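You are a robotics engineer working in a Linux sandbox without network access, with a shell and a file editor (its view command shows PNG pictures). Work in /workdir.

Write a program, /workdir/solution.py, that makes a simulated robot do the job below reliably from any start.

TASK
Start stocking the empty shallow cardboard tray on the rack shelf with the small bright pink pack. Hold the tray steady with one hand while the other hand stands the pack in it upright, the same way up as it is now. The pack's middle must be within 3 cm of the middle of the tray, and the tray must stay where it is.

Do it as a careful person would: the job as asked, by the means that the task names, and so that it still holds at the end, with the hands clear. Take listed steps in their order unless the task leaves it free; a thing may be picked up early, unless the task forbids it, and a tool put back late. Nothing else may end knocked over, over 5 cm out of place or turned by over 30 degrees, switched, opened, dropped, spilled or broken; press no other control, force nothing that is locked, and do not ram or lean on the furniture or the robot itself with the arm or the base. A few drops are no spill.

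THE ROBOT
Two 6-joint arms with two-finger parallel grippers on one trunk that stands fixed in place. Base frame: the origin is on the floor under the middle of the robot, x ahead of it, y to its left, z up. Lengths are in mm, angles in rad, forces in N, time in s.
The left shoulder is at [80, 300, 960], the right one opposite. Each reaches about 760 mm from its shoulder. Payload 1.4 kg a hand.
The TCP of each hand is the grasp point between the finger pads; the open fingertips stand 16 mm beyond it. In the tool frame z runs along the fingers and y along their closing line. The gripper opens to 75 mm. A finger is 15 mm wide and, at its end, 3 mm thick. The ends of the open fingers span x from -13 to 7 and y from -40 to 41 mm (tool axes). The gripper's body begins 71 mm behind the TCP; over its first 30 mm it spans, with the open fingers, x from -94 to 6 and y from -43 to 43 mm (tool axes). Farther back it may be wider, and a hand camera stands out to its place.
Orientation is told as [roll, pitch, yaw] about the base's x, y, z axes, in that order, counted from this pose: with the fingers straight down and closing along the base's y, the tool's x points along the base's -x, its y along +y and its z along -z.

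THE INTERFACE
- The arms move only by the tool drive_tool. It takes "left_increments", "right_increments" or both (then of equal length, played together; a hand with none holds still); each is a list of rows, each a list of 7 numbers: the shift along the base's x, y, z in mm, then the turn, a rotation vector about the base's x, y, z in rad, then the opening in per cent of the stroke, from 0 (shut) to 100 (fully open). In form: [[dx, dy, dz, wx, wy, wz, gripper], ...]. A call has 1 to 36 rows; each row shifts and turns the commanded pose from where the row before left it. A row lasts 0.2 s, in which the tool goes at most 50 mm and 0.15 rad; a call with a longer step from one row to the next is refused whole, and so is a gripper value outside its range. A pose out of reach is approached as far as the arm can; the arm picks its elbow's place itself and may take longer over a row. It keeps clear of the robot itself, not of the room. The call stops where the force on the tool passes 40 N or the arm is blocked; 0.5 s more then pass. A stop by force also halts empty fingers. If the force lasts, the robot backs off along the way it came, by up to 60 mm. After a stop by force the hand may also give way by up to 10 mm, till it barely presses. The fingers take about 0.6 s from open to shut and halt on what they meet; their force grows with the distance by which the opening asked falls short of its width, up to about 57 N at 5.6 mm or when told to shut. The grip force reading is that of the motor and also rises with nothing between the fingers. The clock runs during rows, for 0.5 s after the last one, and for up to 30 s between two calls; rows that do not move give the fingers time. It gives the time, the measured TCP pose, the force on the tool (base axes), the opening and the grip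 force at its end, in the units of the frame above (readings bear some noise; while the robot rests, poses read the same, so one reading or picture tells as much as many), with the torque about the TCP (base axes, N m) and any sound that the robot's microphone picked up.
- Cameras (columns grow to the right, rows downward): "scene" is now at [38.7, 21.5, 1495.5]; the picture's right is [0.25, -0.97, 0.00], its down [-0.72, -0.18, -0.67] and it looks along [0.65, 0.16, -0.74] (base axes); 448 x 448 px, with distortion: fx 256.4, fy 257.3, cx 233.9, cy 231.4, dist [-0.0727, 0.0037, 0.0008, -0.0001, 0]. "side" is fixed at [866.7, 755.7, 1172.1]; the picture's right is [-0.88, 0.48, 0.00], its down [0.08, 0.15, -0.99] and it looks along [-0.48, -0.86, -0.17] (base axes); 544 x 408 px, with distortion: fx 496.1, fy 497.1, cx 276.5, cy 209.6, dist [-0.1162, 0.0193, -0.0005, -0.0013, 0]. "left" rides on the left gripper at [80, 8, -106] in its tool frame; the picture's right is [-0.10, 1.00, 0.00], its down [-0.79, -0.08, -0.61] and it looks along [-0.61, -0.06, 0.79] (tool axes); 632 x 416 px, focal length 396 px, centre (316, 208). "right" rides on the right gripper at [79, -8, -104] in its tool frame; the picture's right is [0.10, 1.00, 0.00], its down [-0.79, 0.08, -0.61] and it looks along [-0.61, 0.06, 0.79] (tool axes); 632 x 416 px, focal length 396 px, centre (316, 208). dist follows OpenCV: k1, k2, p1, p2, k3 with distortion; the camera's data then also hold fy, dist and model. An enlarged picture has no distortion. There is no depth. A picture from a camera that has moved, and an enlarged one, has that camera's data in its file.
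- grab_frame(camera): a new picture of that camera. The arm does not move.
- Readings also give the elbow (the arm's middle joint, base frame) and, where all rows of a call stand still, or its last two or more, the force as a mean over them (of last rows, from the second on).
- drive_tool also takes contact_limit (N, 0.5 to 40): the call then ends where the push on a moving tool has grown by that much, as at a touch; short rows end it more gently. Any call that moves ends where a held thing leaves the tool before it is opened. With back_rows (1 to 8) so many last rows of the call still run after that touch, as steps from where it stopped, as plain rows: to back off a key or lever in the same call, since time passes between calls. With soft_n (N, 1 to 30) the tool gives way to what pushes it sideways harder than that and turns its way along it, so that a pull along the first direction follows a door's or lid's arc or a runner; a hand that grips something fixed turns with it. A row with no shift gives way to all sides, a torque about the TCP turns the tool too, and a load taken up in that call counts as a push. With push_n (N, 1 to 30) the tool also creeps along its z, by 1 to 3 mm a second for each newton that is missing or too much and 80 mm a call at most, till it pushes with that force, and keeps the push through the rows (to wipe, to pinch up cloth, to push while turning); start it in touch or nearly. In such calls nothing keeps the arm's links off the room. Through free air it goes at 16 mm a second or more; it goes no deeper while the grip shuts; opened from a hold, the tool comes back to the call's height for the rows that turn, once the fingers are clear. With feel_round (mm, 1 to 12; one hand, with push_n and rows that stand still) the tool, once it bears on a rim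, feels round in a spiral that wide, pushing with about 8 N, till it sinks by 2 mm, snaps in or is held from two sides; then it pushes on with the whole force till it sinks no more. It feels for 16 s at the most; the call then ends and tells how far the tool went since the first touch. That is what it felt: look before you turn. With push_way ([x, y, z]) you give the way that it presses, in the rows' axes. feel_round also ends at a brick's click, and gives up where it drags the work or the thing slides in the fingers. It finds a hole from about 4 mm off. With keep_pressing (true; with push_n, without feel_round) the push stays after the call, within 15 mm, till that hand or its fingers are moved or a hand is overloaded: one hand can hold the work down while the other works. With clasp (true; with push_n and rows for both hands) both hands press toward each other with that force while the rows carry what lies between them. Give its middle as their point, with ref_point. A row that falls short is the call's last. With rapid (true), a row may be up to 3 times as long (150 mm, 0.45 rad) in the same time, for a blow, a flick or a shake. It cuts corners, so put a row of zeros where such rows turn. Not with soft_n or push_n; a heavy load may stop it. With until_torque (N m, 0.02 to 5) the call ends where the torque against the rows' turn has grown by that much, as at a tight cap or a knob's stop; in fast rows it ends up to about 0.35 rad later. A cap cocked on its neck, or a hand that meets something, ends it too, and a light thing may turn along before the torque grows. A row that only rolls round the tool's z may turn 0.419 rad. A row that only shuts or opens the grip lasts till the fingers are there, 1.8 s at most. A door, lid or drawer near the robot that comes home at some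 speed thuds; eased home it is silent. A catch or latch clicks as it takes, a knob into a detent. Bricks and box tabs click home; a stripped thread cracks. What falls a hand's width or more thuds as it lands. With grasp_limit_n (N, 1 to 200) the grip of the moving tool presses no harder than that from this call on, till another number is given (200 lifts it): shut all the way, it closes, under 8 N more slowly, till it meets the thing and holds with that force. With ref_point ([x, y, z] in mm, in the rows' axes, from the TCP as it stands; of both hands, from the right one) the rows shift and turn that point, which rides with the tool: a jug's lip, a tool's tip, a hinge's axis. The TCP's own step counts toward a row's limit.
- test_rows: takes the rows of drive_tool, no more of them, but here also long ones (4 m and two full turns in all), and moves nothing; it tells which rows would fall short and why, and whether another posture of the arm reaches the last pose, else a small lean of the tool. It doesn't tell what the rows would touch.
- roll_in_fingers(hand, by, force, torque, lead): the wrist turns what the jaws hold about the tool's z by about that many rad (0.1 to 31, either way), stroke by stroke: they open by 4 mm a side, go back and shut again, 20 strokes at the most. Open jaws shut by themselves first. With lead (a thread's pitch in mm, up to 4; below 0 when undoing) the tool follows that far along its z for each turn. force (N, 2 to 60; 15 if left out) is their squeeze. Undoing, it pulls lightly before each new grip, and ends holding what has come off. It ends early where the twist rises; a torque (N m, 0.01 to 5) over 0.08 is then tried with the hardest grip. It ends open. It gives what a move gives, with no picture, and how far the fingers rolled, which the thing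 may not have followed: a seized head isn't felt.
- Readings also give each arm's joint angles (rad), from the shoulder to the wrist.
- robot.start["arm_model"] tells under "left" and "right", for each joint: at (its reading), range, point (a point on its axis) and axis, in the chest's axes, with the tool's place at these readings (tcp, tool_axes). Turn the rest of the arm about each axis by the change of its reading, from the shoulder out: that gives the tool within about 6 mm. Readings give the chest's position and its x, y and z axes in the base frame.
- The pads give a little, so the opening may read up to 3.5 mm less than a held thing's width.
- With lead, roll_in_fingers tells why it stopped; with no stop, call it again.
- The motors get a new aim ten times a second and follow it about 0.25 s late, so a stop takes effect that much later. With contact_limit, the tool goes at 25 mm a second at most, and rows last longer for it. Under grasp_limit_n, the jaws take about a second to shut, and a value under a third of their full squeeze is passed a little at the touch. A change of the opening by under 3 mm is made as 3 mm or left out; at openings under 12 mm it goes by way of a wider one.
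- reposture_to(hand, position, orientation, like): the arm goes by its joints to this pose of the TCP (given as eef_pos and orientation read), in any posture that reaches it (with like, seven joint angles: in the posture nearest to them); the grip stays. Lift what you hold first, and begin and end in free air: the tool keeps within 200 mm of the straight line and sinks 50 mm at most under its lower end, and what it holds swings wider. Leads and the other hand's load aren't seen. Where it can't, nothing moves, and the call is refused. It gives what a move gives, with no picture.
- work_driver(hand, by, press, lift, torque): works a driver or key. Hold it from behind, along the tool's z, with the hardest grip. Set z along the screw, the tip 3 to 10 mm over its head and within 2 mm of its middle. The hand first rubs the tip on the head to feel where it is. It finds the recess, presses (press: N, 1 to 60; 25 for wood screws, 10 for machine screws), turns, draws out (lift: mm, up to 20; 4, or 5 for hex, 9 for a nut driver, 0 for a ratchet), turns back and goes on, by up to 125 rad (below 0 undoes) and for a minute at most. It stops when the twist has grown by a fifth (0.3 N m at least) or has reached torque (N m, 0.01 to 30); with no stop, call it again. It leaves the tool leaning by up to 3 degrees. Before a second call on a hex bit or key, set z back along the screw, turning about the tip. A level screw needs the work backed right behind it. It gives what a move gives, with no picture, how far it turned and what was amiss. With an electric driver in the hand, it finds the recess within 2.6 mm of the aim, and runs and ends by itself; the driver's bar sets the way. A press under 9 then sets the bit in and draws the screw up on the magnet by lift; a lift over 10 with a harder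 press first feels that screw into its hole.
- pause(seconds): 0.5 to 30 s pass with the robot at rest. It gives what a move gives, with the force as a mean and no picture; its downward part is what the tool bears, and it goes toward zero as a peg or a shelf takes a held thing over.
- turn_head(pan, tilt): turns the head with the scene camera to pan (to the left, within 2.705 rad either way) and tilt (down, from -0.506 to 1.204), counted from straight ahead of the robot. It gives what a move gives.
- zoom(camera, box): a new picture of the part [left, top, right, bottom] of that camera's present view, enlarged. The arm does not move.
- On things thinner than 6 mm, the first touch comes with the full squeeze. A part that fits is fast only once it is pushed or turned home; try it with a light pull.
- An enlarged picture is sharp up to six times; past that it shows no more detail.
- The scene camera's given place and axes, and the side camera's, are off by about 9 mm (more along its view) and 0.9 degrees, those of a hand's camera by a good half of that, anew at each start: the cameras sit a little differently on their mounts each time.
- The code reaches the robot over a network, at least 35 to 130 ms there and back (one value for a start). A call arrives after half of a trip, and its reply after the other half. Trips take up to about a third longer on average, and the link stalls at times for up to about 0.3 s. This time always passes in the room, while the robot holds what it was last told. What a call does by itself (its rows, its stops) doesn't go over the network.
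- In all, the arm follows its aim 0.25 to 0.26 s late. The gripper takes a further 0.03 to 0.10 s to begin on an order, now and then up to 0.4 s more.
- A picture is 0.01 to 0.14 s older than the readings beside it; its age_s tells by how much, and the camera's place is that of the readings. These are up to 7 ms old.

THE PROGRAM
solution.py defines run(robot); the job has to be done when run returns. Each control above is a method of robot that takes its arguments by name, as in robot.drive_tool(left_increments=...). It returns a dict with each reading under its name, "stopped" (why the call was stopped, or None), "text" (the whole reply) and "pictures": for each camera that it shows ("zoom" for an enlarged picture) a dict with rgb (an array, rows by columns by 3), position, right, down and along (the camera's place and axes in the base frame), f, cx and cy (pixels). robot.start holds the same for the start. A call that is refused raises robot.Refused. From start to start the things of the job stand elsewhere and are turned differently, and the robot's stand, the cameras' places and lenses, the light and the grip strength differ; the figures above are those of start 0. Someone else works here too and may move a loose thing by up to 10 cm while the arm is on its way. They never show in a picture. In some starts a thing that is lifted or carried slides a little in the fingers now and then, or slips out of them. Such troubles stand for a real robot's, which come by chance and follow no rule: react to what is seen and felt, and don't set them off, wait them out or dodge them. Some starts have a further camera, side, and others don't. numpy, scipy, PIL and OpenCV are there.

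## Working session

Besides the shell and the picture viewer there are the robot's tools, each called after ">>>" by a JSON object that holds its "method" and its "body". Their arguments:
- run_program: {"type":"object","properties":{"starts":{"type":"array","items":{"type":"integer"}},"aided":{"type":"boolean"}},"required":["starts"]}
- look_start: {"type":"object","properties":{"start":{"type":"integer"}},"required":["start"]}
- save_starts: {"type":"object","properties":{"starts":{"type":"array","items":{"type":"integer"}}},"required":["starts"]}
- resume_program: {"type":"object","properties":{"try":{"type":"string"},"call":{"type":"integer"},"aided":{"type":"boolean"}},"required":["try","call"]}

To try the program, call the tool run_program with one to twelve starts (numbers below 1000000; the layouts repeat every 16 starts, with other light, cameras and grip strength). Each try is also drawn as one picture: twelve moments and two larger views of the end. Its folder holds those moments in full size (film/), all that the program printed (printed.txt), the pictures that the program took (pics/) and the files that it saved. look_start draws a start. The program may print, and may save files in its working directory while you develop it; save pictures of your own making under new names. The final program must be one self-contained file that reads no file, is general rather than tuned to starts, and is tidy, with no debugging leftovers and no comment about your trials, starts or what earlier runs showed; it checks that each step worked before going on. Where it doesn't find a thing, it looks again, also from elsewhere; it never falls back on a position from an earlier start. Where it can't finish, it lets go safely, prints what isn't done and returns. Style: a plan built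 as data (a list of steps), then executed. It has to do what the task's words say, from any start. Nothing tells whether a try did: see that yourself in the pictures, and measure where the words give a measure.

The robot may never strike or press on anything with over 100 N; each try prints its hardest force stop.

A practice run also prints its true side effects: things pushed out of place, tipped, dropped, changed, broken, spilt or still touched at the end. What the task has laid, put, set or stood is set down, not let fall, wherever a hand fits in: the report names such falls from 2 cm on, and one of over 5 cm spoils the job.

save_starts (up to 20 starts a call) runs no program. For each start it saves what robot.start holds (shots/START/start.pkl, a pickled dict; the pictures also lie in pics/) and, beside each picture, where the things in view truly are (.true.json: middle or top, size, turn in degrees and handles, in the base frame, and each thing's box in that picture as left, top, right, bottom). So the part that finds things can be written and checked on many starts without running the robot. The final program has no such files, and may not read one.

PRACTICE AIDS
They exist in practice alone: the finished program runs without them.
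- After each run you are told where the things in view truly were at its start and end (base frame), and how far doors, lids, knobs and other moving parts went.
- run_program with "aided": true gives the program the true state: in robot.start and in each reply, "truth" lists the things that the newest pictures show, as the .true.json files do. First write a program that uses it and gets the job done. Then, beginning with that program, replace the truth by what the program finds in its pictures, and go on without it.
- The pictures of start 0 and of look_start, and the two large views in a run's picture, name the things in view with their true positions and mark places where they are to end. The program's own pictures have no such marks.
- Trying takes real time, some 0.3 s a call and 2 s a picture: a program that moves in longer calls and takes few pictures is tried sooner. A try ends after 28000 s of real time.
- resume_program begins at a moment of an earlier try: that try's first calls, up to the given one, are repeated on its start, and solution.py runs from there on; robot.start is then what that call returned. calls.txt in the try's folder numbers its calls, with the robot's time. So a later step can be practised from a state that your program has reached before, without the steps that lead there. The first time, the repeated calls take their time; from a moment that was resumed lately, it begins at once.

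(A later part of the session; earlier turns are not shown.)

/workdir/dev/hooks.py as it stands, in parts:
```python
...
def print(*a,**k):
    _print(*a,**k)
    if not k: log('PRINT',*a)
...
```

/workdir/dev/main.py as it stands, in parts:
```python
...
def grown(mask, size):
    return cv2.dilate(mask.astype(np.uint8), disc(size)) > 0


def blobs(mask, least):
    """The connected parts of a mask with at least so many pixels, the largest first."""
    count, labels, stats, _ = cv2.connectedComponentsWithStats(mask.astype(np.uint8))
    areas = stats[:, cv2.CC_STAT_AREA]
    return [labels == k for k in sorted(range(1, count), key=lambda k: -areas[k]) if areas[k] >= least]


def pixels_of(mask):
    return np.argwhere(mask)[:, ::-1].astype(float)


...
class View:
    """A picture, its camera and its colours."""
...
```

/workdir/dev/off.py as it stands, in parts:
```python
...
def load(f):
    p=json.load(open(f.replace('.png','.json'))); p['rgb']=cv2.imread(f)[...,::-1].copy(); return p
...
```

>>> {"method": "run_program", "body": {"starts": [20000,20017,20034,20051,20068,20085,20102,20119]}}

```text
start 20000: the program ran to its end; ended at 91 s after 65 calls; force stops 0; side effects: none; picture: runs/031_start20000/film.png
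truly, at the start (base frame, mm): cardboard tray middle [536.0, 116.0, 887.0], turned -18.0 degrees; liner pack middle [715.0, -93.0, 902.0], turned 1.0 degrees; delivery tray top [536.0, 116.0, 876.0], turned -18.0 degrees; black flask flip lid middle [494.0, -404.0, 532.0], turned to 0.5 degrees (shut 0.0, open 125.0); black flask lock ring middle [463.0, -379.0, 511.0], turned to 0.0 degrees (shut 0.0, open 120.0); black flask button middle [464.0, -380.0, 504.0], slid to -0.0 (shut 0.0, open 3.0); black flask head middle [493.0, -403.0, 504.0], turned -128.0 degrees
truly, at the end (base frame, mm): cardboard tray middle [536.0, 114.0, 887.0], turned -18.0 degrees; liner pack middle [533.0, 110.0, 907.0]; delivery tray top [536.0, 114.0, 876.0], turned -18.0 degrees
truly, parts that move: black flask flip lid turns from 0 (shut) to 125 (open) degrees: 0.5 at the start, 0.5 to 0.5 on the way, 0.5 at the end; black flask lock ring turns from 0 (shut) to 120 (open) degrees: 0 at the start, 0 to 0 on the way, 0 at the end; black flask button slides from 0 (shut) to 3 (open) mm: -0 at the start, -0 to -0 on the way, -0 at the end; bench scale tare button slides from 0 (shut) to 2 (open) mm: -0 at the start, -0 to -0 on the way, -0 at the end
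Done: the pack stands upright in the middle of the tray.

start 20017: the program ran to its end; ended at 136 s after 92 calls; force stops 0; side effects: none; picture: runs/031_start20017/film.png
truly, at the start (base frame, mm): cardboard tray middle [515.0, 177.0, 887.0], turned 97.0 degrees; liner pack middle [672.0, -16.0, 902.0], turned 159.0 degrees; delivery tray top [515.0, 177.0, 876.0], turned 97.0 degrees; black flask flip lid middle [494.0, -354.0, 532.0], turned to 0.5 degrees (shut 0.0, open 125.0); black flask lock ring middle [463.0, -329.0, 511.0], turned to 0.0 degrees (shut 0.0, open 120.0); black flask button middle [464.0, -330.0, 504.0], slid to -0.0 (shut 0.0, open 3.0); black flask head middle [493.0, -353.0, 504.0], turned -128.0 degrees; green flask lock ring middle [462.0, -441.0, 507.0], turned to 0.0 degrees (shut 0.0, open 120.0); green flask flip lid middle [492.0, -458.0, 527.0], turned to 0.6 degrees (shut 0.0, open 125.0); green flask button middle [463.0, -441.0, 500.0], slid to -0.0 (shut 0.0, open 3.0)
truly, at the end (base frame, mm): cardboard tray middle [514.0, 177.0, 887.0], turned 97.0 degrees; liner pack middle [513.0, 177.0, 907.0]; delivery tray top [514.0, 177.0, 876.0], turned 97.0 degrees
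truly, parts that move: black flask flip lid turns from 0 (shut) to 125 (open) degrees: 0.5 at the start, 0.5 to 0.5 on the way, 0.5 at the end; black flask lock ring turns from 0 (shut) to 120 (open) degrees: 0 at the start, 0 to 0 on the way, 0 at the end; black flask button slides from 0 (shut) to 3 (open) mm: -0 at the start, -0 to -0 on the way, -0 at the end; green flask lock ring turns from 0 (shut) to 120 (open) degrees: 0 at the start, 0 to 0 on the way, 0 at the end; green flask flip lid turns from 0 (shut) to 125 (open) degrees: 0.6 at the start, 0.6 to 0.6 on the way, 0.6 at the end; green flask button slides from 0 (shut) to 3 (open) mm: -0 at the start, -0 to -0 on the way, -0 at the end
Done: the pack stands upright in the middle of the tray.

start 20034: the program ran to its end; ended at 130 s after 90 calls; force stops 0; side effects: none; picture: runs/031_start20034/film.png
truly, at the start (base frame, mm): cardboard tray middle [432.0, 230.0, 887.0], turned -100.0 degrees; liner pack middle [596.0, 172.0, 902.0], turned -175.0 degrees; delivery tray top [432.0, 230.0, 876.0], turned -100.0 degrees
truly, at the end (base frame, mm): cardboard tray middle [432.0, 231.0, 887.0], turned -100.0 degrees; liner pack middle [427.0, 235.0, 907.0]; delivery tray top [432.0, 231.0, 876.0], turned -100.0 degrees
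truly, parts that move: soap pump slides from 0 (shut) to 13 (open) mm: -0 at the start, -0 to -0 on the way, -0 at the end
Done: the pack stands upright in the middle of the tray.

start 20051: the program ran to its end; ended at 79 s after 52 calls; force stops 0; side effects: none; picture: runs/031_start20051/film.png
truly, at the start (base frame, mm): cardboard tray middle [443.0, 13.0, 887.0], turned 73.0 degrees; liner pack middle [630.0, -51.0, 902.0], turned 144.0 degrees; delivery tray top [443.0, 13.0, 876.0], turned 73.0 degrees; black flask flip lid middle [444.0, -404.0, 532.0], turned to 0.5 degrees (shut 0.0, open 125.0); black flask lock ring middle [413.0, -379.0, 511.0], turned to 0.0 degrees (shut 0.0, open 120.0); black flask button middle [414.0, -380.0, 504.0], slid to -0.0 (shut 0.0, open 3.0); black flask head middle [443.0, -403.0, 504.0], turned -128.0 degrees; green flask flip lid middle [442.0, -508.0, 527.0], turned to 0.6 degrees (shut 0.0, open 125.0); green flask lock ring middle [412.0, -491.0, 507.0], turned to 0.0 degrees (shut 0.0, open 120.0); green flask button middle [413.0, -491.0, 500.0], slid to -0.0 (shut 0.0, open 3.0)
truly, at the end (base frame, mm): cardboard tray middle [443.0, 14.0, 887.0], turned 73.0 degrees; liner pack middle [442.0, 18.0, 907.0]; delivery tray top [443.0, 14.0, 876.0], turned 73.0 degrees
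truly, parts that move: black flask flip lid turns from 0 (shut) to 125 (open) degrees: 0.5 at the start, 0.5 to 0.5 on the way, 0.5 at the end; black flask lock ring turns from 0 (shut) to 120 (open) degrees: 0 at the start, 0 to 0 on the way, 0 at the end; black flask button slides from 0 (shut) to 3 (open) mm: -0 at the start, -0 to -0 on the way, -0 at the end; green flask flip lid turns from 0 (shut) to 125 (open) degrees: 0.6 at the start, 0.6 to 0.6 on the way, 0.6 at the end; green flask lock ring turns from 0 (shut) to 120 (open) degrees: 0 at the start, 0 to 0 on the way, 0 at the end; green flask button slides from 0 (shut) to 3 (open) mm: -0 at the start, -0 to -0 on the way, -0 at the end; soap pump slides from 0 (shut) to 13 (open) mm: -0 at the start, -0 to -0 on the way, -0 at the end
Done: the pack stands upright in the middle of the tray.

start 20068: the program ran to its end; ended at 159 s after 106 calls; force stops 0; side effects: none; picture: runs/031_start20068/film.png
truly, at the start (base frame, mm): cardboard tray middle [441.0, 58.0, 887.0], turned -174.0 degrees; liner pack middle [669.0, 38.0, 902.0], turned -82.0 degrees; delivery tray top [441.0, 58.0, 876.0], turned -174.0 degrees
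truly, at the end (base frame, mm): cardboard tray middle [441.0, 61.0, 887.0], turned -174.0 degrees; liner pack middle [438.0, 57.0, 907.0]; delivery tray top [441.0, 61.0, 876.0], turned -174.0 degrees
Done: the pack stands upright in the middle of the tray.

start 20085: the program ran to its end; ended at 143 s after 96 calls; force stops 0; side effects: none; picture: runs/031_start20085/film.png
truly, at the start (base frame, mm): cardboard tray middle [479.0, 18.0, 887.0], turned 156.0 degrees; liner pack middle [717.0, -39.0, 902.0], turned -9.0 degrees; delivery tray top [479.0, 18.0, 876.0], turned 156.0 degrees; black flask flip lid middle [444.0, -454.0, 532.0], turned to 0.5 degrees (shut 0.0, open 125.0); black flask lock ring middle [413.0, -429.0, 511.0], turned to 0.0 degrees (shut 0.0, open 120.0); black flask button middle [414.0, -430.0, 504.0], slid to -0.0 (shut 0.0, open 3.0); black flask head middle [443.0, -453.0, 504.0], turned -128.0 degrees
truly, at the end (base frame, mm): cardboard tray middle [480.0, 18.0, 887.0], turned 157.0 degrees; liner pack middle [487.0, 12.0, 907.0]; delivery tray top [480.0, 18.0, 876.0], turned 157.0 degrees
truly, parts that move: black flask flip lid turns from 0 (shut) to 125 (open) degrees: 0.5 at the start, 0.5 to 0.5 on the way, 0.5 at the end; black flask lock ring turns from 0 (shut) to 120 (open) degrees: 0 at the start, 0 to 0 on the way, 0 at the end; black flask button slides from 0 (shut) to 3 (open) mm: -0 at the start, -0 to -0 on the way, -0 at the end
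Done: the pack stands upright in the middle of the tray.

start 20102: the program ran to its end; ended at 135 s after 92 calls; force stops 0; side effects: none; picture: runs/031_start20102/film.png
truly, at the start (base frame, mm): cardboard tray middle [487.0, -61.0, 887.0], turned -90.0 degrees; liner pack middle [653.0, -79.0, 902.0], turned 82.0 degrees; delivery tray top [487.0, -61.0, 876.0], turned -90.0 degrees; black flask flip lid middle [444.0, -454.0, 532.0], turned to 0.5 degrees (shut 0.0, open 125.0); black flask lock ring middle [413.0, -429.0, 511.0], turned to 0.0 degrees (shut 0.0, open 120.0); black flask button middle [414.0, -430.0, 504.0], slid to -0.0 (shut 0.0, open 3.0); black flask head middle [443.0, -453.0, 504.0], turned -128.0 degrees
truly, at the end (base frame, mm): cardboard tray middle [487.0, -60.0, 887.0], turned -90.0 degrees; liner pack middle [488.0, -61.0, 907.0]; delivery tray top [487.0, -60.0, 876.0], turned -90.0 degrees
truly, parts that move: black flask flip lid turns from 0 (shut) to 125 (open) degrees: 0.5 at the start, 0.5 to 0.5 on the way, 0.5 at the end; black flask lock ring turns from 0 (shut) to 120 (open) degrees: 0 at the start, 0 to 0 on the way, 0 at the end; black flask button slides from 0 (shut) to 3 (open) mm: -0 at the start, -0 to -0 on the way, -0 at the end; picking basket right handle turns from 90 (shut) to -12 (open) degrees: 90 at the start, 90 to 90 on the way, 90 at the end; soap pump slides from 0 (shut) to 13 (open) mm: -0 at the start, -0 to -0 on the way, -0 at the end
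Done: the pack stands upright in the middle of the tray.

start 20119: the program ran to its end; ended at 86 s after 53 calls; force stops 0; side effects: none; picture: runs/031_start20119/film.png
truly, at the start (base frame, mm): cardboard tray middle [454.0, 7.0, 887.0], turned -87.0 degrees; liner pack middle [593.0, 15.0, 902.0], turned -178.0 degrees; delivery tray top [454.0, 7.0, 876.0], turned -87.0 degrees; black flask flip lid middle [444.0, -404.0, 532.0], turned to 0.5 degrees (shut 0.0, open 125.0); black flask lock ring middle [413.0, -379.0, 511.0], turned to 0.0 degrees (shut 0.0, open 120.0); black flask button middle [414.0, -380.0, 504.0], slid to -0.0 (shut 0.0, open 3.0); black flask head middle [443.0, -403.0, 504.0], turned -128.0 degrees; green flask flip lid middle [442.0, -508.0, 527.0], turned to 0.6 degrees (shut 0.0, open 125.0); green flask lock ring middle [412.0, -491.0, 507.0], turned to 0.0 degrees (shut 0.0, open 120.0); green flask button middle [413.0, -491.0, 500.0], slid to -0.0 (shut 0.0, open 3.0)
truly, at the end (base frame, mm): cardboard tray middle [454.0, 7.0, 887.0], turned -87.0 degrees; liner pack middle [446.0, 15.0, 907.0]; delivery tray top [454.0, 7.0, 876.0], turned -87.0 degrees
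truly, parts that move: black flask flip lid turns from 0 (shut) to 125 (open) degrees: 0.5 at the start, 0.5 to 0.5 on the way, 0.5 at the end; black flask lock ring turns from 0 (shut) to 120 (open) degrees: 0 at the start, 0 to 0 on the way, 0 at the end; black flask button slides from 0 (shut) to 3 (open) mm: -0 at the start, -0 to -0 on the way, -0 at the end; green flask flip lid turns from 0 (shut) to 125 (open) degrees: 0.6 at the start, 0.6 to 0.6 on the way, 0.6 at the end; green flask lock ring turns from 0 (shut) to 120 (open) degrees: 0 at the start, 0 to 0 on the way, 0 at the end; green flask button slides from 0 (shut) to 3 (open) mm: -0 at the start, -0 to -0 on the way, -0 at the end; soap pump slides from 0 (shut) to 13 (open) mm: -0 at the start, -0 to -0 on the way, -0 at the end
Done: the pack stands upright in the middle of the tray.
```

>>> {"method": "run_program", "body": {"starts": [20136,20153,20170,20187,20204,20221,20238,20255]}}

```text
start 20136: the program ran to its end; ended at 144 s after 95 calls; force stops 0; side effects: none; picture: runs/032_start20136/film.png
truly, at the start (base frame, mm): cardboard tray middle [473.0, 201.0, 887.0], turned -96.0 degrees; liner pack middle [670.0, 105.0, 902.0], turned 22.0 degrees; delivery tray top [473.0, 201.0, 876.0], turned -96.0 degrees; black flask flip lid middle [444.0, -354.0, 532.0], turned to 0.5 degrees (shut 0.0, open 125.0); black flask lock ring middle [413.0, -329.0, 511.0], turned to 0.0 degrees (shut 0.0, open 120.0); black flask button middle [414.0, -330.0, 504.0], slid to -0.0 (shut 0.0, open 3.0); black flask head middle [443.0, -353.0, 504.0], turned -128.0 degrees; green flask flip lid middle [442.0, -458.0, 527.0], turned to 0.6 degrees (shut 0.0, open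 125.0); green flask lock ring middle [412.0, -441.0, 507.0], turned to 0.0 degrees (shut 0.0, open 120.0); green flask button middle [413.0, -441.0, 500.0], slid to -0.0 (shut 0.0, open 3.0); green flask head middle [442.0, -458.0, 500.0], turned -120.0 degrees
truly, at the end (base frame, mm): cardboard tray middle [474.0, 201.0, 887.0], turned -96.0 degrees; liner pack middle [468.0, 198.0, 907.0]; delivery tray top [474.0, 201.0, 876.0], turned -96.0 degrees
truly, parts that move: black flask flip lid turns from 0 (shut) to 125 (open) degrees: 0.5 at the start, 0.5 to 0.5 on the way, 0.5 at the end; black flask lock ring turns from 0 (shut) to 120 (open) degrees: 0 at the start, 0 to 0 on the way, 0 at the end; black flask button slides from 0 (shut) to 3 (open) mm: -0 at the start, -0 to -0 on the way, -0 at the end; green flask flip lid turns from 0 (shut) to 125 (open) degrees: 0.6 at the start, 0.6 to 0.6 on the way, 0.6 at the end; green flask lock ring turns from 0 (shut) to 120 (open) degrees: 0 at the start, 0 to 0 on the way, 0 at the end; green flask button slides from 0 (shut) to 3 (open) mm: -0 at the start, -0 to -0 on the way, -0 at the end; soap pump slides from 0 (shut) to 13 (open) mm: -0 at the start, -0 to -0 on the way, -0 at the end
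Done: the pack stands upright in the middle of the tray.

start 20153: the program ran to its end; ended at 147 s after 95 calls; force stops 0; side effects: none; picture: runs/032_start20153/film.png
truly, at the start (base frame, mm): cardboard tray middle [443.0, 21.0, 887.0], turned 92.0 degrees; liner pack middle [667.0, 51.0, 902.0], turned -103.0 degrees; delivery tray top [443.0, 21.0, 876.0], turned 92.0 degrees; black flask flip lid middle [444.0, -404.0, 532.0], turned to 0.5 degrees (shut 0.0, open 125.0); black flask lock ring middle [413.0, -379.0, 511.0], turned to 0.0 degrees (shut 0.0, open 120.0); black flask button middle [414.0, -380.0, 504.0], slid to -0.0 (shut 0.0, open 3.0); black flask head middle [443.0, -403.0, 504.0], turned -128.0 degrees; green flask flip lid middle [442.0, -508.0, 527.0], turned to 0.6 degrees (shut 0.0, open 125.0); green flask lock ring middle [412.0, -491.0, 507.0], turned to 0.0 degrees (shut 0.0, open 120.0); green flask button middle [413.0, -491.0, 500.0], slid to -0.0 (shut 0.0, open 3.0)
truly, at the end (base frame, mm): cardboard tray middle [442.0, 19.0, 887.0], turned 92.0 degrees; liner pack middle [433.0, 26.0, 907.0]; delivery tray top [442.0, 19.0, 876.0], turned 92.0 degrees
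truly, parts that move: black flask flip lid turns from 0 (shut) to 125 (open) degrees: 0.5 at the start, 0.5 to 0.5 on the way, 0.5 at the end; black flask lock ring turns from 0 (shut) to 120 (open) degrees: 0 at the start, 0 to 0 on the way, 0 at the end; black flask button slides from 0 (shut) to 3 (open) mm: -0 at the start, -0 to -0 on the way, -0 at the end; green flask flip lid turns from 0 (shut) to 125 (open) degrees: 0.6 at the start, 0.6 to 0.6 on the way, 0.6 at the end; green flask lock ring turns from 0 (shut) to 120 (open) degrees: 0 at the start, 0 to 0 on the way, 0 at the end; green flask button slides from 0 (shut) to 3 (open) mm: -0 at the start, -0 to -0 on the way, -0 at the end; soap pump slides from 0 (shut) to 13 (open) mm: -0 at the start, -0 to -0 on the way, -0 at the end
Done: the pack stands upright in the middle of the tray.

start 20170: the program ran to its end; ended at 147 s after 96 calls; force stops 0; side effects: none; picture: runs/032_start20170/film.png
truly, at the start (base frame, mm): cardboard tray middle [452.0, 12.0, 887.0], turned 106.0 degrees; liner pack middle [694.0, -60.0, 902.0], turned 145.0 degrees; delivery tray top [452.0, 12.0, 876.0], turned 106.0 degrees; black flask flip lid middle [444.0, -354.0, 532.0], turned to 0.5 degrees (shut 0.0, open 125.0); black flask lock ring middle [413.0, -329.0, 511.0], turned to 0.0 degrees (shut 0.0, open 120.0); black flask button middle [414.0, -330.0, 504.0], slid to -0.0 (shut 0.0, open 3.0); black flask head middle [443.0, -353.0, 504.0], turned -128.0 degrees; green flask flip lid middle [442.0, -458.0, 527.0], turned to 0.6 degrees (shut 0.0, open 125.0); green flask lock ring middle [412.0, -441.0, 507.0], turned to 0.0 degrees (shut 0.0, open 120.0); green flask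 button middle [413.0, -441.0, 500.0], slid to -0.0 (shut 0.0, open 3.0); green flask head middle [442.0, -458.0, 500.0], turned -120.0 degrees
truly, at the end (base frame, mm): cardboard tray middle [453.0, 14.0, 887.0], turned 106.0 degrees; liner pack middle [450.0, 14.0, 907.0]; delivery tray top [453.0, 14.0, 876.0], turned 106.0 degrees
truly, parts that move: black flask flip lid turns from 0 (shut) to 125 (open) degrees: 0.5 at the start, 0.5 to 0.5 on the way, 0.5 at the end; black flask lock ring turns from 0 (shut) to 120 (open) degrees: 0 at the start, 0 to 0 on the way, 0 at the end; black flask button slides from 0 (shut) to 3 (open) mm: -0 at the start, -0 to -0 on the way, -0 at the end; green flask flip lid turns from 0 (shut) to 125 (open) degrees: 0.6 at the start, 0.6 to 0.6 on the way, 0.6 at the end; green flask lock ring turns from 0 (shut) to 120 (open) degrees: 0 at the start, 0 to 0 on the way, 0 at the end; green flask button slides from 0 (shut) to 3 (open) mm: -0 at the start, -0 to -0 on the way, -0 at the end; bench scale tare button slides from 0 (shut) to 2 (open) mm: -0 at the start, -0 to -0 on the way, -0 at the end; soap pump slides from 0 (shut) to 13 (open) mm: -0 at the start, -0 to -0 on the way, -0 at the end
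Done: the pack stands upright in the middle of the tray.

start 20187: the program ran to its end; ended at 97 s after 62 calls; force stops 0; side effects: none; picture: runs/032_start20187/film.png
truly, at the start (base frame, mm): cardboard tray middle [530.0, 66.0, 887.0], turned -6.0 degrees; liner pack middle [489.0, -144.0, 902.0], turned 123.0 degrees; delivery tray top [530.0, 66.0, 876.0], turned -6.0 degrees; black flask flip lid middle [444.0, -404.0, 532.0], turned to 0.5 degrees (shut 0.0, open 125.0); black flask lock ring middle [413.0, -379.0, 511.0], turned to 0.0 degrees (shut 0.0, open 120.0); black flask button middle [414.0, -380.0, 504.0], slid to -0.0 (shut 0.0, open 3.0); black flask head middle [443.0, -403.0, 504.0], turned -128.0 degrees; green flask flip lid middle [442.0, -508.0, 527.0], turned to 0.6 degrees (shut 0.0, open 125.0); green flask lock ring middle [412.0, -491.0, 507.0], turned to 0.0 degrees (shut 0.0, open 120.0); green flask button middle [413.0, -491.0, 500.0], slid to -0.0 (shut 0.0, open 3.0)
truly, at the end (base frame, mm): cardboard tray middle [531.0, 65.0, 887.0], turned -5.0 degrees; liner pack middle [538.0, 63.0, 907.0]; delivery tray top [531.0, 65.0, 876.0], turned -5.0 degrees
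truly, parts that move: black flask flip lid turns from 0 (shut) to 125 (open) degrees: 0.5 at the start, 0.5 to 0.5 on the way, 0.5 at the end; black flask lock ring turns from 0 (shut) to 120 (open) degrees: 0 at the start, 0 to 0 on the way, 0 at the end; black flask button slides from 0 (shut) to 3 (open) mm: -0 at the start, -0 to -0 on the way, -0 at the end; green flask flip lid turns from 0 (shut) to 125 (open) degrees: 0.6 at the start, 0.6 to 0.6 on the way, 0.6 at the end; green flask lock ring turns from 0 (shut) to 120 (open) degrees: 0 at the start, 0 to 0 on the way, 0 at the end; green flask button slides from 0 (shut) to 3 (open) mm: -0 at the start, -0 to -0 on the way, -0 at the end
Done: the pack stands upright in the middle of the tray.

start 20204: the program ran to its end; ended at 139 s after 102 calls; force stops 0; side effects: none; picture: runs/032_start20204/film.png
truly, at the start (base frame, mm): cardboard tray middle [485.0, 31.0, 887.0], turned 102.0 degrees; liner pack middle [754.0, -93.0, 902.0], turned -134.0 degrees; delivery tray top [485.0, 31.0, 876.0], turned 102.0 degrees; black flask flip lid middle [494.0, -404.0, 532.0], turned to 0.5 degrees (shut 0.0, open 125.0); black flask lock ring middle [463.0, -379.0, 511.0], turned to 0.0 degrees (shut 0.0, open 120.0); black flask button middle [464.0, -380.0, 504.0], slid to -0.0 (shut 0.0, open 3.0); black flask head middle [493.0, -403.0, 504.0], turned -128.0 degrees
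truly, at the end (base frame, mm): cardboard tray middle [485.0, 30.0, 887.0], turned 102.0 degrees; liner pack middle [485.0, 32.0, 907.0]; delivery tray top [485.0, 30.0, 876.0], turned 102.0 degrees
truly, parts that move: black flask flip lid turns from 0 (shut) to 125 (open) degrees: 0.5 at the start, 0.5 to 0.5 on the way, 0.5 at the end; black flask lock ring turns from 0 (shut) to 120 (open) degrees: 0 at the start, 0 to 0 on the way, 0 at the end; black flask button slides from 0 (shut) to 3 (open) mm: -0 at the start, -0 to -0 on the way, -0 at the end; bench scale tare button slides from 0 (shut) to 2 (open) mm: -0 at the start, -0 to -0 on the way, -0 at the end; soap pump slides from 0 (shut) to 13 (open) mm: -0 at the start, -0 to -0 on the way, -0 at the end
Done: the pack stands upright in the middle of the tray.

start 20221: the program ran to its end; ended at 88 s after 64 calls; force stops 0; side effects: none; picture: runs/032_start20221/film.png
truly, at the start (base frame, mm): cardboard tray middle [525.0, 88.0, 887.0], turned 89.0 degrees; liner pack middle [664.0, -133.0, 902.0], turned -179.0 degrees; delivery tray top [525.0, 88.0, 876.0], turned 89.0 degrees; black flask flip lid middle [444.0, -404.0, 532.0], turned to 0.5 degrees (shut 0.0, open 125.0); black flask lock ring middle [413.0, -379.0, 511.0], turned to 0.0 degrees (shut 0.0, open 120.0); black flask button middle [414.0, -380.0, 504.0], slid to -0.0 (shut 0.0, open 3.0); black flask head middle [443.0, -403.0, 504.0], turned -128.0 degrees; green flask flip lid middle [442.0, -508.0, 527.0], turned to 0.6 degrees (shut 0.0, open 125.0); green flask lock ring middle [412.0, -491.0, 507.0], turned to 0.0 degrees (shut 0.0, open 120.0); green flask button middle [413.0, -491.0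, 500.0], slid to -0.0 (shut 0.0, open 3.0)
truly, at the end (base frame, mm): cardboard tray middle [524.0, 89.0, 887.0], turned 89.0 degrees; liner pack middle [526.0, 84.0, 907.0]; delivery tray top [524.0, 89.0, 876.0], turned 89.0 degrees
truly, parts that move: black flask flip lid turns from 0 (shut) to 125 (open) degrees: 0.5 at the start, 0.5 to 0.5 on the way, 0.5 at the end; black flask lock ring turns from 0 (shut) to 120 (open) degrees: 0 at the start, 0 to 0 on the way, 0 at the end; black flask button slides from 0 (shut) to 3 (open) mm: -0 at the start, -0 to -0 on the way, -0 at the end; green flask flip lid turns from 0 (shut) to 125 (open) degrees: 0.6 at the start, 0.6 to 0.6 on the way, 0.6 at the end; green flask lock ring turns from 0 (shut) to 120 (open) degrees: 0 at the start, 0 to 0 on the way, 0 at the end; green flask button slides from 0 (shut) to 3 (open) mm: -0 at the start, -0 to -0 on the way, -0 at the end; bench scale tare button slides from 0 (shut) to 2 (open) mm: -0 at the start, -0 to -0 on the way, -0 at the end
Done: the pack stands upright in the middle of the tray.

start 20238: the program ran to its end; ended at 188 s after 178 calls; force stops 0; side effects: none; picture: runs/032_start20238/film.png
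truly, at the start (base frame, mm): cardboard tray middle [425.0, -175.0, 887.0], turned 92.0 degrees; liner pack middle [595.0, -125.0, 902.0], turned -29.0 degrees; delivery tray top [425.0, -175.0, 876.0], turned 92.0 degrees; family pad pack middle [719.0, 377.0, 924.0], turned -93.0 degrees
truly, at the end (base frame, mm): cardboard tray middle [425.0, -174.0, 887.0], turned 92.0 degrees; liner pack middle [421.0, -169.0, 907.0]; delivery tray top [425.0, -174.0, 876.0], turned 92.0 degrees
truly, parts that move: bench scale tare button slides from 0 (shut) to 2 (open) mm: -0 at the start, -0 to -0 on the way, -0 at the end; black flask flip lid turns from 0 (shut) to 125 (open) degrees: 0.5 at the start, 0.5 to 0.5 on the way, 0.5 at the end; green flask flip lid turns from 0 (shut) to 125 (open) degrees: 0.6 at the start, 0.6 to 0.6 on the way, 0.6 at the end
Trouble in finding the tray and the pack: the pink pack was not found.
Trouble in finding the tray and the pack: the pink pack was not found.
Trouble in finding the tray and the pack: the pink pack was not found.
Trouble in finding the tray and the pack: the pink pack was not found.
Trouble in finding the tray and the pack: the pink pack was not found.
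Trouble in finding the tray and the pack: the pink pack was not found.
Trouble in finding the tray and the pack: the pink pack was not found.
Not done: the pack does not stand in the middle of the tray.

start 20255: the program ran to its end; ended at 83 s after 56 calls; force stops 0; side effects: none; picture: runs/032_start20255/film.png
truly, at the start (base frame, mm): cardboard tray middle [450.0, -3.0, 887.0], turned 95.0 degrees; liner pack middle [623.0, 0.0, 902.0], turned -22.0 degrees; delivery tray top [450.0, -3.0, 876.0], turned 95.0 degrees; black flask flip lid middle [444.0, -404.0, 532.0], turned to 0.5 degrees (shut 0.0, open 125.0); black flask lock ring middle [413.0, -379.0, 511.0], turned to 0.0 degrees (shut 0.0, open 120.0); black flask button middle [414.0, -380.0, 504.0], slid to -0.0 (shut 0.0, open 3.0); black flask head middle [443.0, -403.0, 504.0], turned -128.0 degrees; green flask flip lid middle [442.0, -508.0, 527.0], turned to 0.6 degrees (shut 0.0, open 125.0); green flask lock ring middle [412.0, -491.0, 507.0], turned to 0.0 degrees (shut 0.0, open 120.0); green flask button middle [413.0, -491.0, 500.0], slid to -0.0 (shut 0.0, open 3.0)
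truly, at the end (base frame, mm): cardboard tray middle [450.0, -3.0, 887.0], turned 95.0 degrees; liner pack middle [447.0, -1.0, 907.0]; delivery tray top [450.0, -3.0, 876.0], turned 95.0 degrees
truly, parts that move: black flask flip lid turns from 0 (shut) to 125 (open) degrees: 0.5 at the start, 0.5 to 0.5 on the way, 0.5 at the end; black flask lock ring turns from 0 (shut) to 120 (open) degrees: 0 at the start, 0 to 0 on the way, 0 at the end; black flask button slides from 0 (shut) to 3 (open) mm: -0 at the start, -0 to -0 on the way, -0 at the end; green flask flip lid turns from 0 (shut) to 125 (open) degrees: 0.6 at the start, 0.6 to 0.6 on the way, 0.6 at the end; green flask lock ring turns from 0 (shut) to 120 (open) degrees: 0 at the start, 0 to 0 on the way, 0 at the end; green flask button slides from 0 (shut) to 3 (open) mm: -0 at the start, -0 to -0 on the way, -0 at the end; soap pump slides from 0 (shut) to 13 (open) mm: -0 at the start, -0 to -0 on the way, -0 at the end
Done: the pack stands upright in the middle of the tray.
```

View /workdir/runs/031_start20068/film.png

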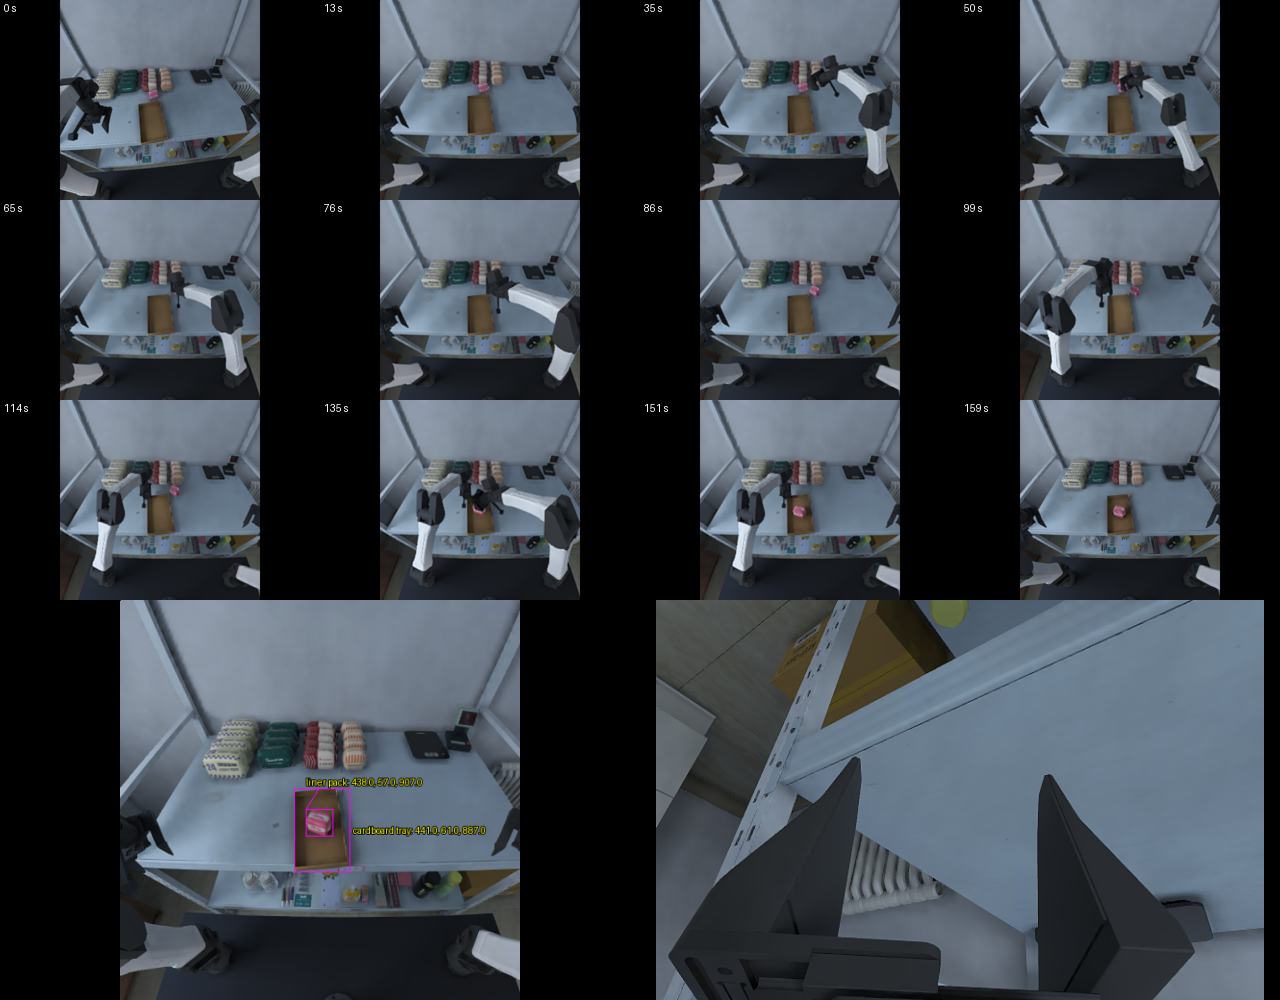

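```bash
cd /workdir; ls runs/032_start20238/pics | grep -v json | tr '\n' ' ' | cut -c1-1500; echo; sed -n '78,100p' runs/032_start20238/calls.txt | tr '\n' ';'
```

```text
000_left.png 000_right.png 000_scene.png 000_side.png 003_scene.png 004_zoom.png 005_zoom.png 007_left.png 011_right.png 016_left.png 018_left.png 024_left.png 028_left.png 033_left.png 039_left.png 049_scene.png 050_zoom.png 051_zoom.png 053_left.png 057_right.png 063_right.png 066_right.png 073_right.png 076_right.png 079_left.png 087_left.png 093_left.png 097_left.png 100_left.png 104_left.png 116_scene.png 117_zoom.png 119_scene.png 120_zoom.png 122_scene.png 123_zoom.png 125_scene.png 126_zoom.png 128_scene.png 129_zoom.png 131_scene.png 132_zoom.png 134_scene.png 135_zoom.png 137_scene.png 138_zoom.png 140_scene.png 141_zoom.png 143_scene.png 144_zoom.png 146_scene.png 147_zoom.png 149_scene.png 150_zoom.png 152_scene.png 153_zoom.png 155_scene.png 156_zoom.png 158_scene.png 159_zoom.png 161_scene.png 162_zoom.png 164_scene.png 165_zoom.png 167_scene.png 168_zoom.png 170_scene.png 171_zoom.png 173_scene.png 174_zoom.png 176_scene.png 177_zoom.png 179_scene.png 180_zoom.png 182_scene.png 183_zoom.png 185_scene.png 186_zoom.png 188_scene.png 189_zoom.png 191_scene.png 192_zoom.png 194_scene.png 195_zoom.png 197_scene.png 198_zoom.png 

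78 118.0 s drive_tool;79 119.2 s drive_tool;80 119.2 s grab_frame;81 120.9 s drive_tool;82 121.0 s grab_frame;83 123.8 s drive_tool;84 124.8 s drive_tool;85 125.8 s drive_tool;86 125.8 s grab_frame;87 127.9 s drive_tool;88 128.9 s drive_tool;89 129.8 s drive_tool;90 131.4 s drive_tool;91 134.0 s drive_tool;92 138.2 s drive_tool;93 139.8 s drive_tool;94 142.6 s drive_tool;95 144.3 s drive_tool;96 144.4 s grab_frame;97 144.6 s zoom;98 145.9 s turn_head;99 146.0 s grab_frame;100 146.2 s zoom;
```

```bash
cd /workdir/dev; cat > t21.py <<'E'
import sys,json,numpy as np,cv2
import main as M
def pic(f):
    j=json.load(open(f[:-4]+'.json')); j['rgb']=cv2.imread(f)[...,::-1].copy(); return j
if __name__=='__main__':
  ims=[]
  for n in ('003_scene','049_scene','116_scene'):
    p=pic(f'../runs/032_start20238/pics/{n}.png'); v=M.View(p)
    B=M.blobs(M.grown(v.pink&(v.purple>0.3),5),10)
    print(n,'light',np.percentile(v.value,75),[(int(b.sum()),M.pixels_of(b).mean(0).round().tolist()) for b in B])
    im=p['rgb'].copy(); ims.append(im); m=im.copy(); m[v.pink]=(255,255,0); m[v.pink&(v.purple>0.3)]=(0,255,0); ims.append(m)
  z=pic('../runs/032_start20238/pics/117_zoom.png')['rgb']; z5=pic('../runs/032_start20238/pics/005_zoom.png')['rgb']
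  r=lambda a:cv2.resize(a,(448,448))
  cv2.imwrite('/tmp/m.png',np.vstack([np.hstack([ims[0],ims[1],r(z5)]),np.hstack([ims[4],ims[5],r(z)])])[...,::-1])
E
python t21.py
```

```text
003_scene light 0.53600526 [(227, [267.0, 213.0]), (142, [280.0, 209.0])]
049_scene light 0.52991337 [(206, [266.0, 220.0]), (117, [253.0, 210.0]), (38, [250.0, 226.0]), (17, [308.0, 310.0])]
116_scene light 0.53005356 [(32, [298.0, 323.0]), (27, [300.0, 249.0]), (22, [291.0, 252.0]), (17, [310.0, 322.0])]
```

View /tmp/m.png

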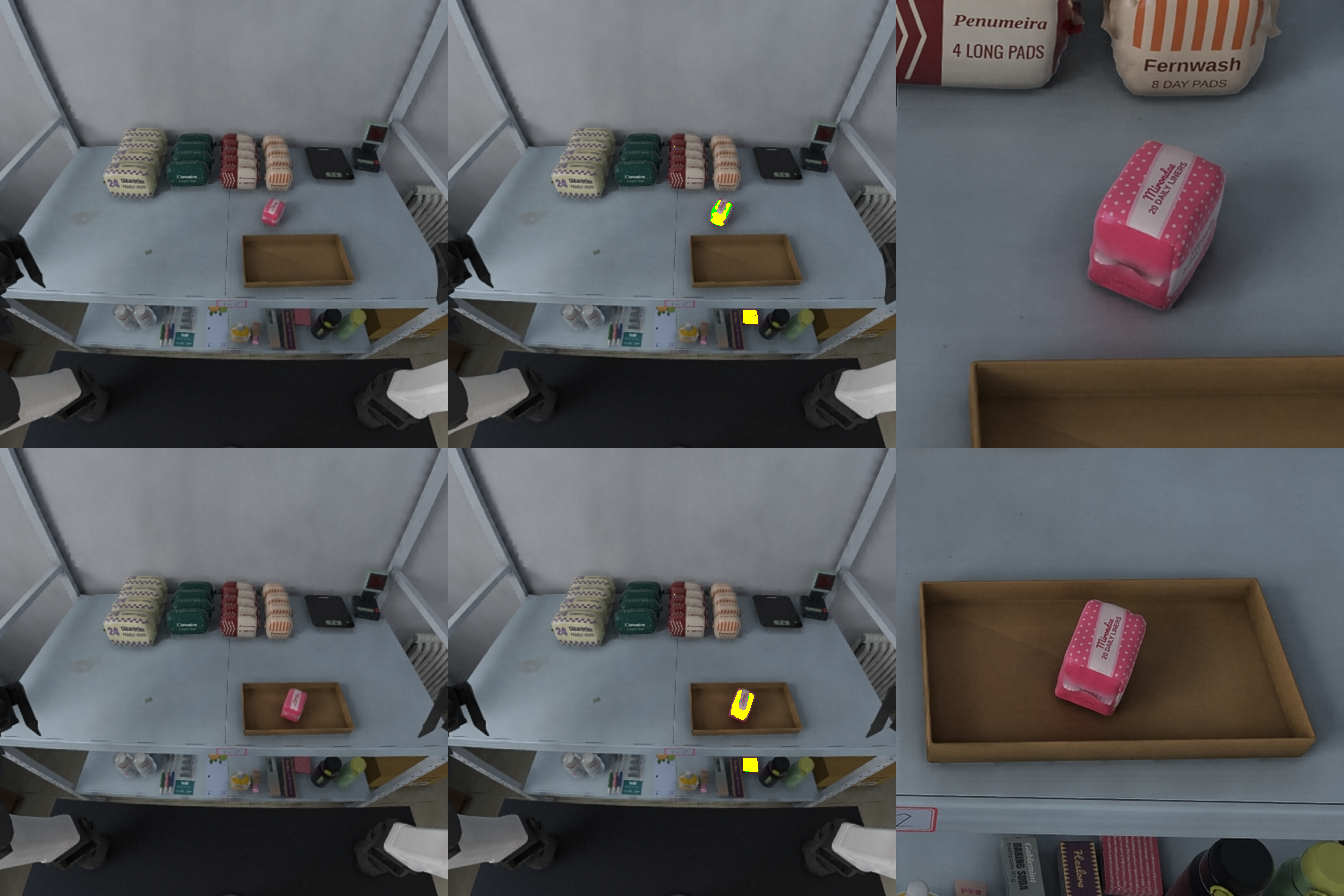

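>>> {"method": "save_starts", "body": {"starts": [30000,30001,30002,30003,30004,30005,30006,30007,30008,30009,30010,30011,30012,30013,30014,30015,30016,30017,30018,30019]}}

```text
shots/30000: start.pkl, pics/000_scene.true.json, pics/000_right.true.json, pics/000_left.true.json, pics/000_side.true.json
shots/30001: start.pkl, pics/000_scene.true.json, pics/000_right.true.json, pics/000_left.true.json, pics/000_side.true.json
shots/30002: start.pkl, pics/000_scene.true.json, pics/000_right.true.json, pics/000_left.true.json, pics/000_side.true.json
shots/30003: start.pkl, pics/000_scene.true.json, pics/000_right.true.json, pics/000_left.true.json, pics/000_side.true.json
shots/30004: start.pkl, pics/000_scene.true.json, pics/000_right.true.json, pics/000_left.true.json, pics/000_side.true.json
shots/30005: start.pkl, pics/000_scene.true.json, pics/000_right.true.json, pics/000_left.true.json, pics/000_side.true.json
shots/30006: start.pkl, pics/000_scene.true.json, pics/000_right.true.json, pics/000_left.true.json, pics/000_side.true.json
shots/30007: start.pkl, pics/000_scene.true.json, pics/000_right.true.json, pics/000_left.true.json, pics/000_side.true.json
shots/30008: start.pkl, pics/000_scene.true.json, pics/000_right.true.json, pics/000_left.true.json, pics/000_side.true.json
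shots/30009: start.pkl, pics/000_scene.true.json, pics/000_right.true.json, pics/000_left.true.json, pics/000_side.true.json
shots/30010: start.pkl, pics/000_scene.true.json, pics/000_right.true.json, pics/000_left.true.json, pics/000_side.true.json
shots/30011: start.pkl, pics/000_scene.true.json, pics/000_right.true.json, pics/000_left.true.json, pics/000_side.true.json
shots/30012: start.pkl, pics/000_scene.true.json, pics/000_right.true.json, pics/000_left.true.json, pics/000_side.true.json
shots/30013: start.pkl, pics/000_scene.true.json, pics/000_right.true.json, pics/000_left.true.json, pics/000_side.true.json
shots/30014: start.pkl, pics/000_scene.true.json, pics/000_right.true.json, pics/000_left.true.json, pics/000_side.true.json
shots/30015: start.pkl, pics/000_scene.true.json, pics/000_right.true.json, pics/000_left.true.json, pics/000_side.true.json
shots/30016: start.pkl, pics/000_scene.true.json, pics/000_right.true.json, pics/000_left.true.json, pics/000_side.true.json
shots/30017: start.pkl, pics/000_scene.true.json, pics/000_right.true.json, pics/000_left.true.json, pics/000_side.true.json
shots/30018: start.pkl, pics/000_scene.true.json, pics/000_right.true.json, pics/000_left.true.json, pics/000_side.true.json
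shots/30019: start.pkl, pics/000_scene.true.json, pics/000_right.true.json, pics/000_left.true.json, pics/000_side.true.json
```

>>> {"method": "save_starts", "body": {"starts": [41020,41021,41022,41023,41024,41025,41026,41027,41028,41029,41030,41031,41032,41033,41034,41035,41036,41037,41038,41039]}}

```text
shots/41020: start.pkl, pics/000_scene.true.json, pics/000_right.true.json, pics/000_left.true.json, pics/000_side.true.json
shots/41021: start.pkl, pics/000_scene.true.json, pics/000_right.true.json, pics/000_left.true.json, pics/000_side.true.json
shots/41022: start.pkl, pics/000_scene.true.json, pics/000_right.true.json, pics/000_left.true.json, pics/000_side.true.json
shots/41023: start.pkl, pics/000_scene.true.json, pics/000_right.true.json, pics/000_left.true.json, pics/000_side.true.json
shots/41024: start.pkl, pics/000_scene.true.json, pics/000_right.true.json, pics/000_left.true.json, pics/000_side.true.json
shots/41025: start.pkl, pics/000_scene.true.json, pics/000_right.true.json, pics/000_left.true.json, pics/000_side.true.json
shots/41026: start.pkl, pics/000_scene.true.json, pics/000_right.true.json, pics/000_left.true.json, pics/000_side.true.json
shots/41027: start.pkl, pics/000_scene.true.json, pics/000_right.true.json, pics/000_left.true.json, pics/000_side.true.json
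shots/41028: start.pkl, pics/000_scene.true.json, pics/000_right.true.json, pics/000_left.true.json, pics/000_side.true.json
shots/41029: start.pkl, pics/000_scene.true.json, pics/000_right.true.json, pics/000_left.true.json, pics/000_side.true.json
shots/41030: start.pkl, pics/000_scene.true.json, pics/000_right.true.json, pics/000_left.true.json, pics/000_side.true.json
shots/41031: start.pkl, pics/000_scene.true.json, pics/000_right.true.json, pics/000_left.true.json, pics/000_side.true.json
shots/41032: start.pkl, pics/000_scene.true.json, pics/000_right.true.json, pics/000_left.true.json, pics/000_side.true.json
shots/41033: start.pkl, pics/000_scene.true.json, pics/000_right.true.json, pics/000_left.true.json, pics/000_side.true.json
shots/41034: start.pkl, pics/000_scene.true.json, pics/000_right.true.json, pics/000_left.true.json, pics/000_side.true.json
shots/41035: start.pkl, pics/000_scene.true.json, pics/000_right.true.json, pics/000_left.true.json, pics/000_side.true.json
shots/41036: start.pkl, pics/000_scene.true.json, pics/000_right.true.json, pics/000_left.true.json, pics/000_side.true.json
shots/41037: start.pkl, pics/000_scene.true.json, pics/000_right.true.json, pics/000_left.true.json, pics/000_side.true.json
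shots/41038: start.pkl, pics/000_scene.true.json, pics/000_right.true.json, pics/000_left.true.json, pics/000_side.true.json
shots/41039: start.pkl, pics/000_scene.true.json, pics/000_right.true.json, pics/000_left.true.json, pics/000_side.true.json
```

>>> {"method": "save_starts", "body": {"starts": [752040,752041,752042,752043,752044,752045,752046,752047,752048,752049,752050,752051,752052,752053,752054,752055,752056,752057,752058,752059]}}

```text
shots/752040: start.pkl, pics/000_scene.true.json, pics/000_right.true.json, pics/000_left.true.json, pics/000_side.true.json
shots/752041: start.pkl, pics/000_scene.true.json, pics/000_right.true.json, pics/000_left.true.json, pics/000_side.true.json
shots/752042: start.pkl, pics/000_scene.true.json, pics/000_right.true.json, pics/000_left.true.json, pics/000_side.true.json
shots/752043: start.pkl, pics/000_scene.true.json, pics/000_right.true.json, pics/000_left.true.json, pics/000_side.true.json
shots/752044: start.pkl, pics/000_scene.true.json, pics/000_right.true.json, pics/000_left.true.json, pics/000_side.true.json
shots/752045: start.pkl, pics/000_scene.true.json, pics/000_right.true.json, pics/000_left.true.json, pics/000_side.true.json
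shots/752046: start.pkl, pics/000_scene.true.json, pics/000_right.true.json, pics/000_left.true.json, pics/000_side.true.json
shots/752047: start.pkl, pics/000_scene.true.json, pics/000_right.true.json, pics/000_left.true.json, pics/000_side.true.json
shots/752048: start.pkl, pics/000_scene.true.json, pics/000_right.true.json, pics/000_left.true.json, pics/000_side.true.json
shots/752049: start.pkl, pics/000_scene.true.json, pics/000_right.true.json, pics/000_left.true.json, pics/000_side.true.json
shots/752050: start.pkl, pics/000_scene.true.json, pics/000_right.true.json, pics/000_left.true.json, pics/000_side.true.json
shots/752051: start.pkl, pics/000_scene.true.json, pics/000_right.true.json, pics/000_left.true.json, pics/000_side.true.json
shots/752052: start.pkl, pics/000_scene.true.json, pics/000_right.true.json, pics/000_left.true.json, pics/000_side.true.json
shots/752053: start.pkl, pics/000_scene.true.json, pics/000_right.true.json, pics/000_left.true.json, pics/000_side.true.json
shots/752054: start.pkl, pics/000_scene.true.json, pics/000_right.true.json, pics/000_left.true.json, pics/000_side.true.json
shots/752055: start.pkl, pics/000_scene.true.json, pics/000_right.true.json, pics/000_left.true.json, pics/000_side.true.json
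shots/752056: start.pkl, pics/000_scene.true.json, pics/000_right.true.json, pics/000_left.true.json, pics/000_side.true.json
shots/752057: start.pkl, pics/000_scene.true.json, pics/000_right.true.json, pics/000_left.true.json, pics/000_side.true.json
shots/752058: start.pkl, pics/000_scene.true.json, pics/000_right.true.json, pics/000_left.true.json, pics/000_side.true.json
shots/752059: start.pkl, pics/000_scene.true.json, pics/000_right.true.json, pics/000_left.true.json, pics/000_side.true.json
```

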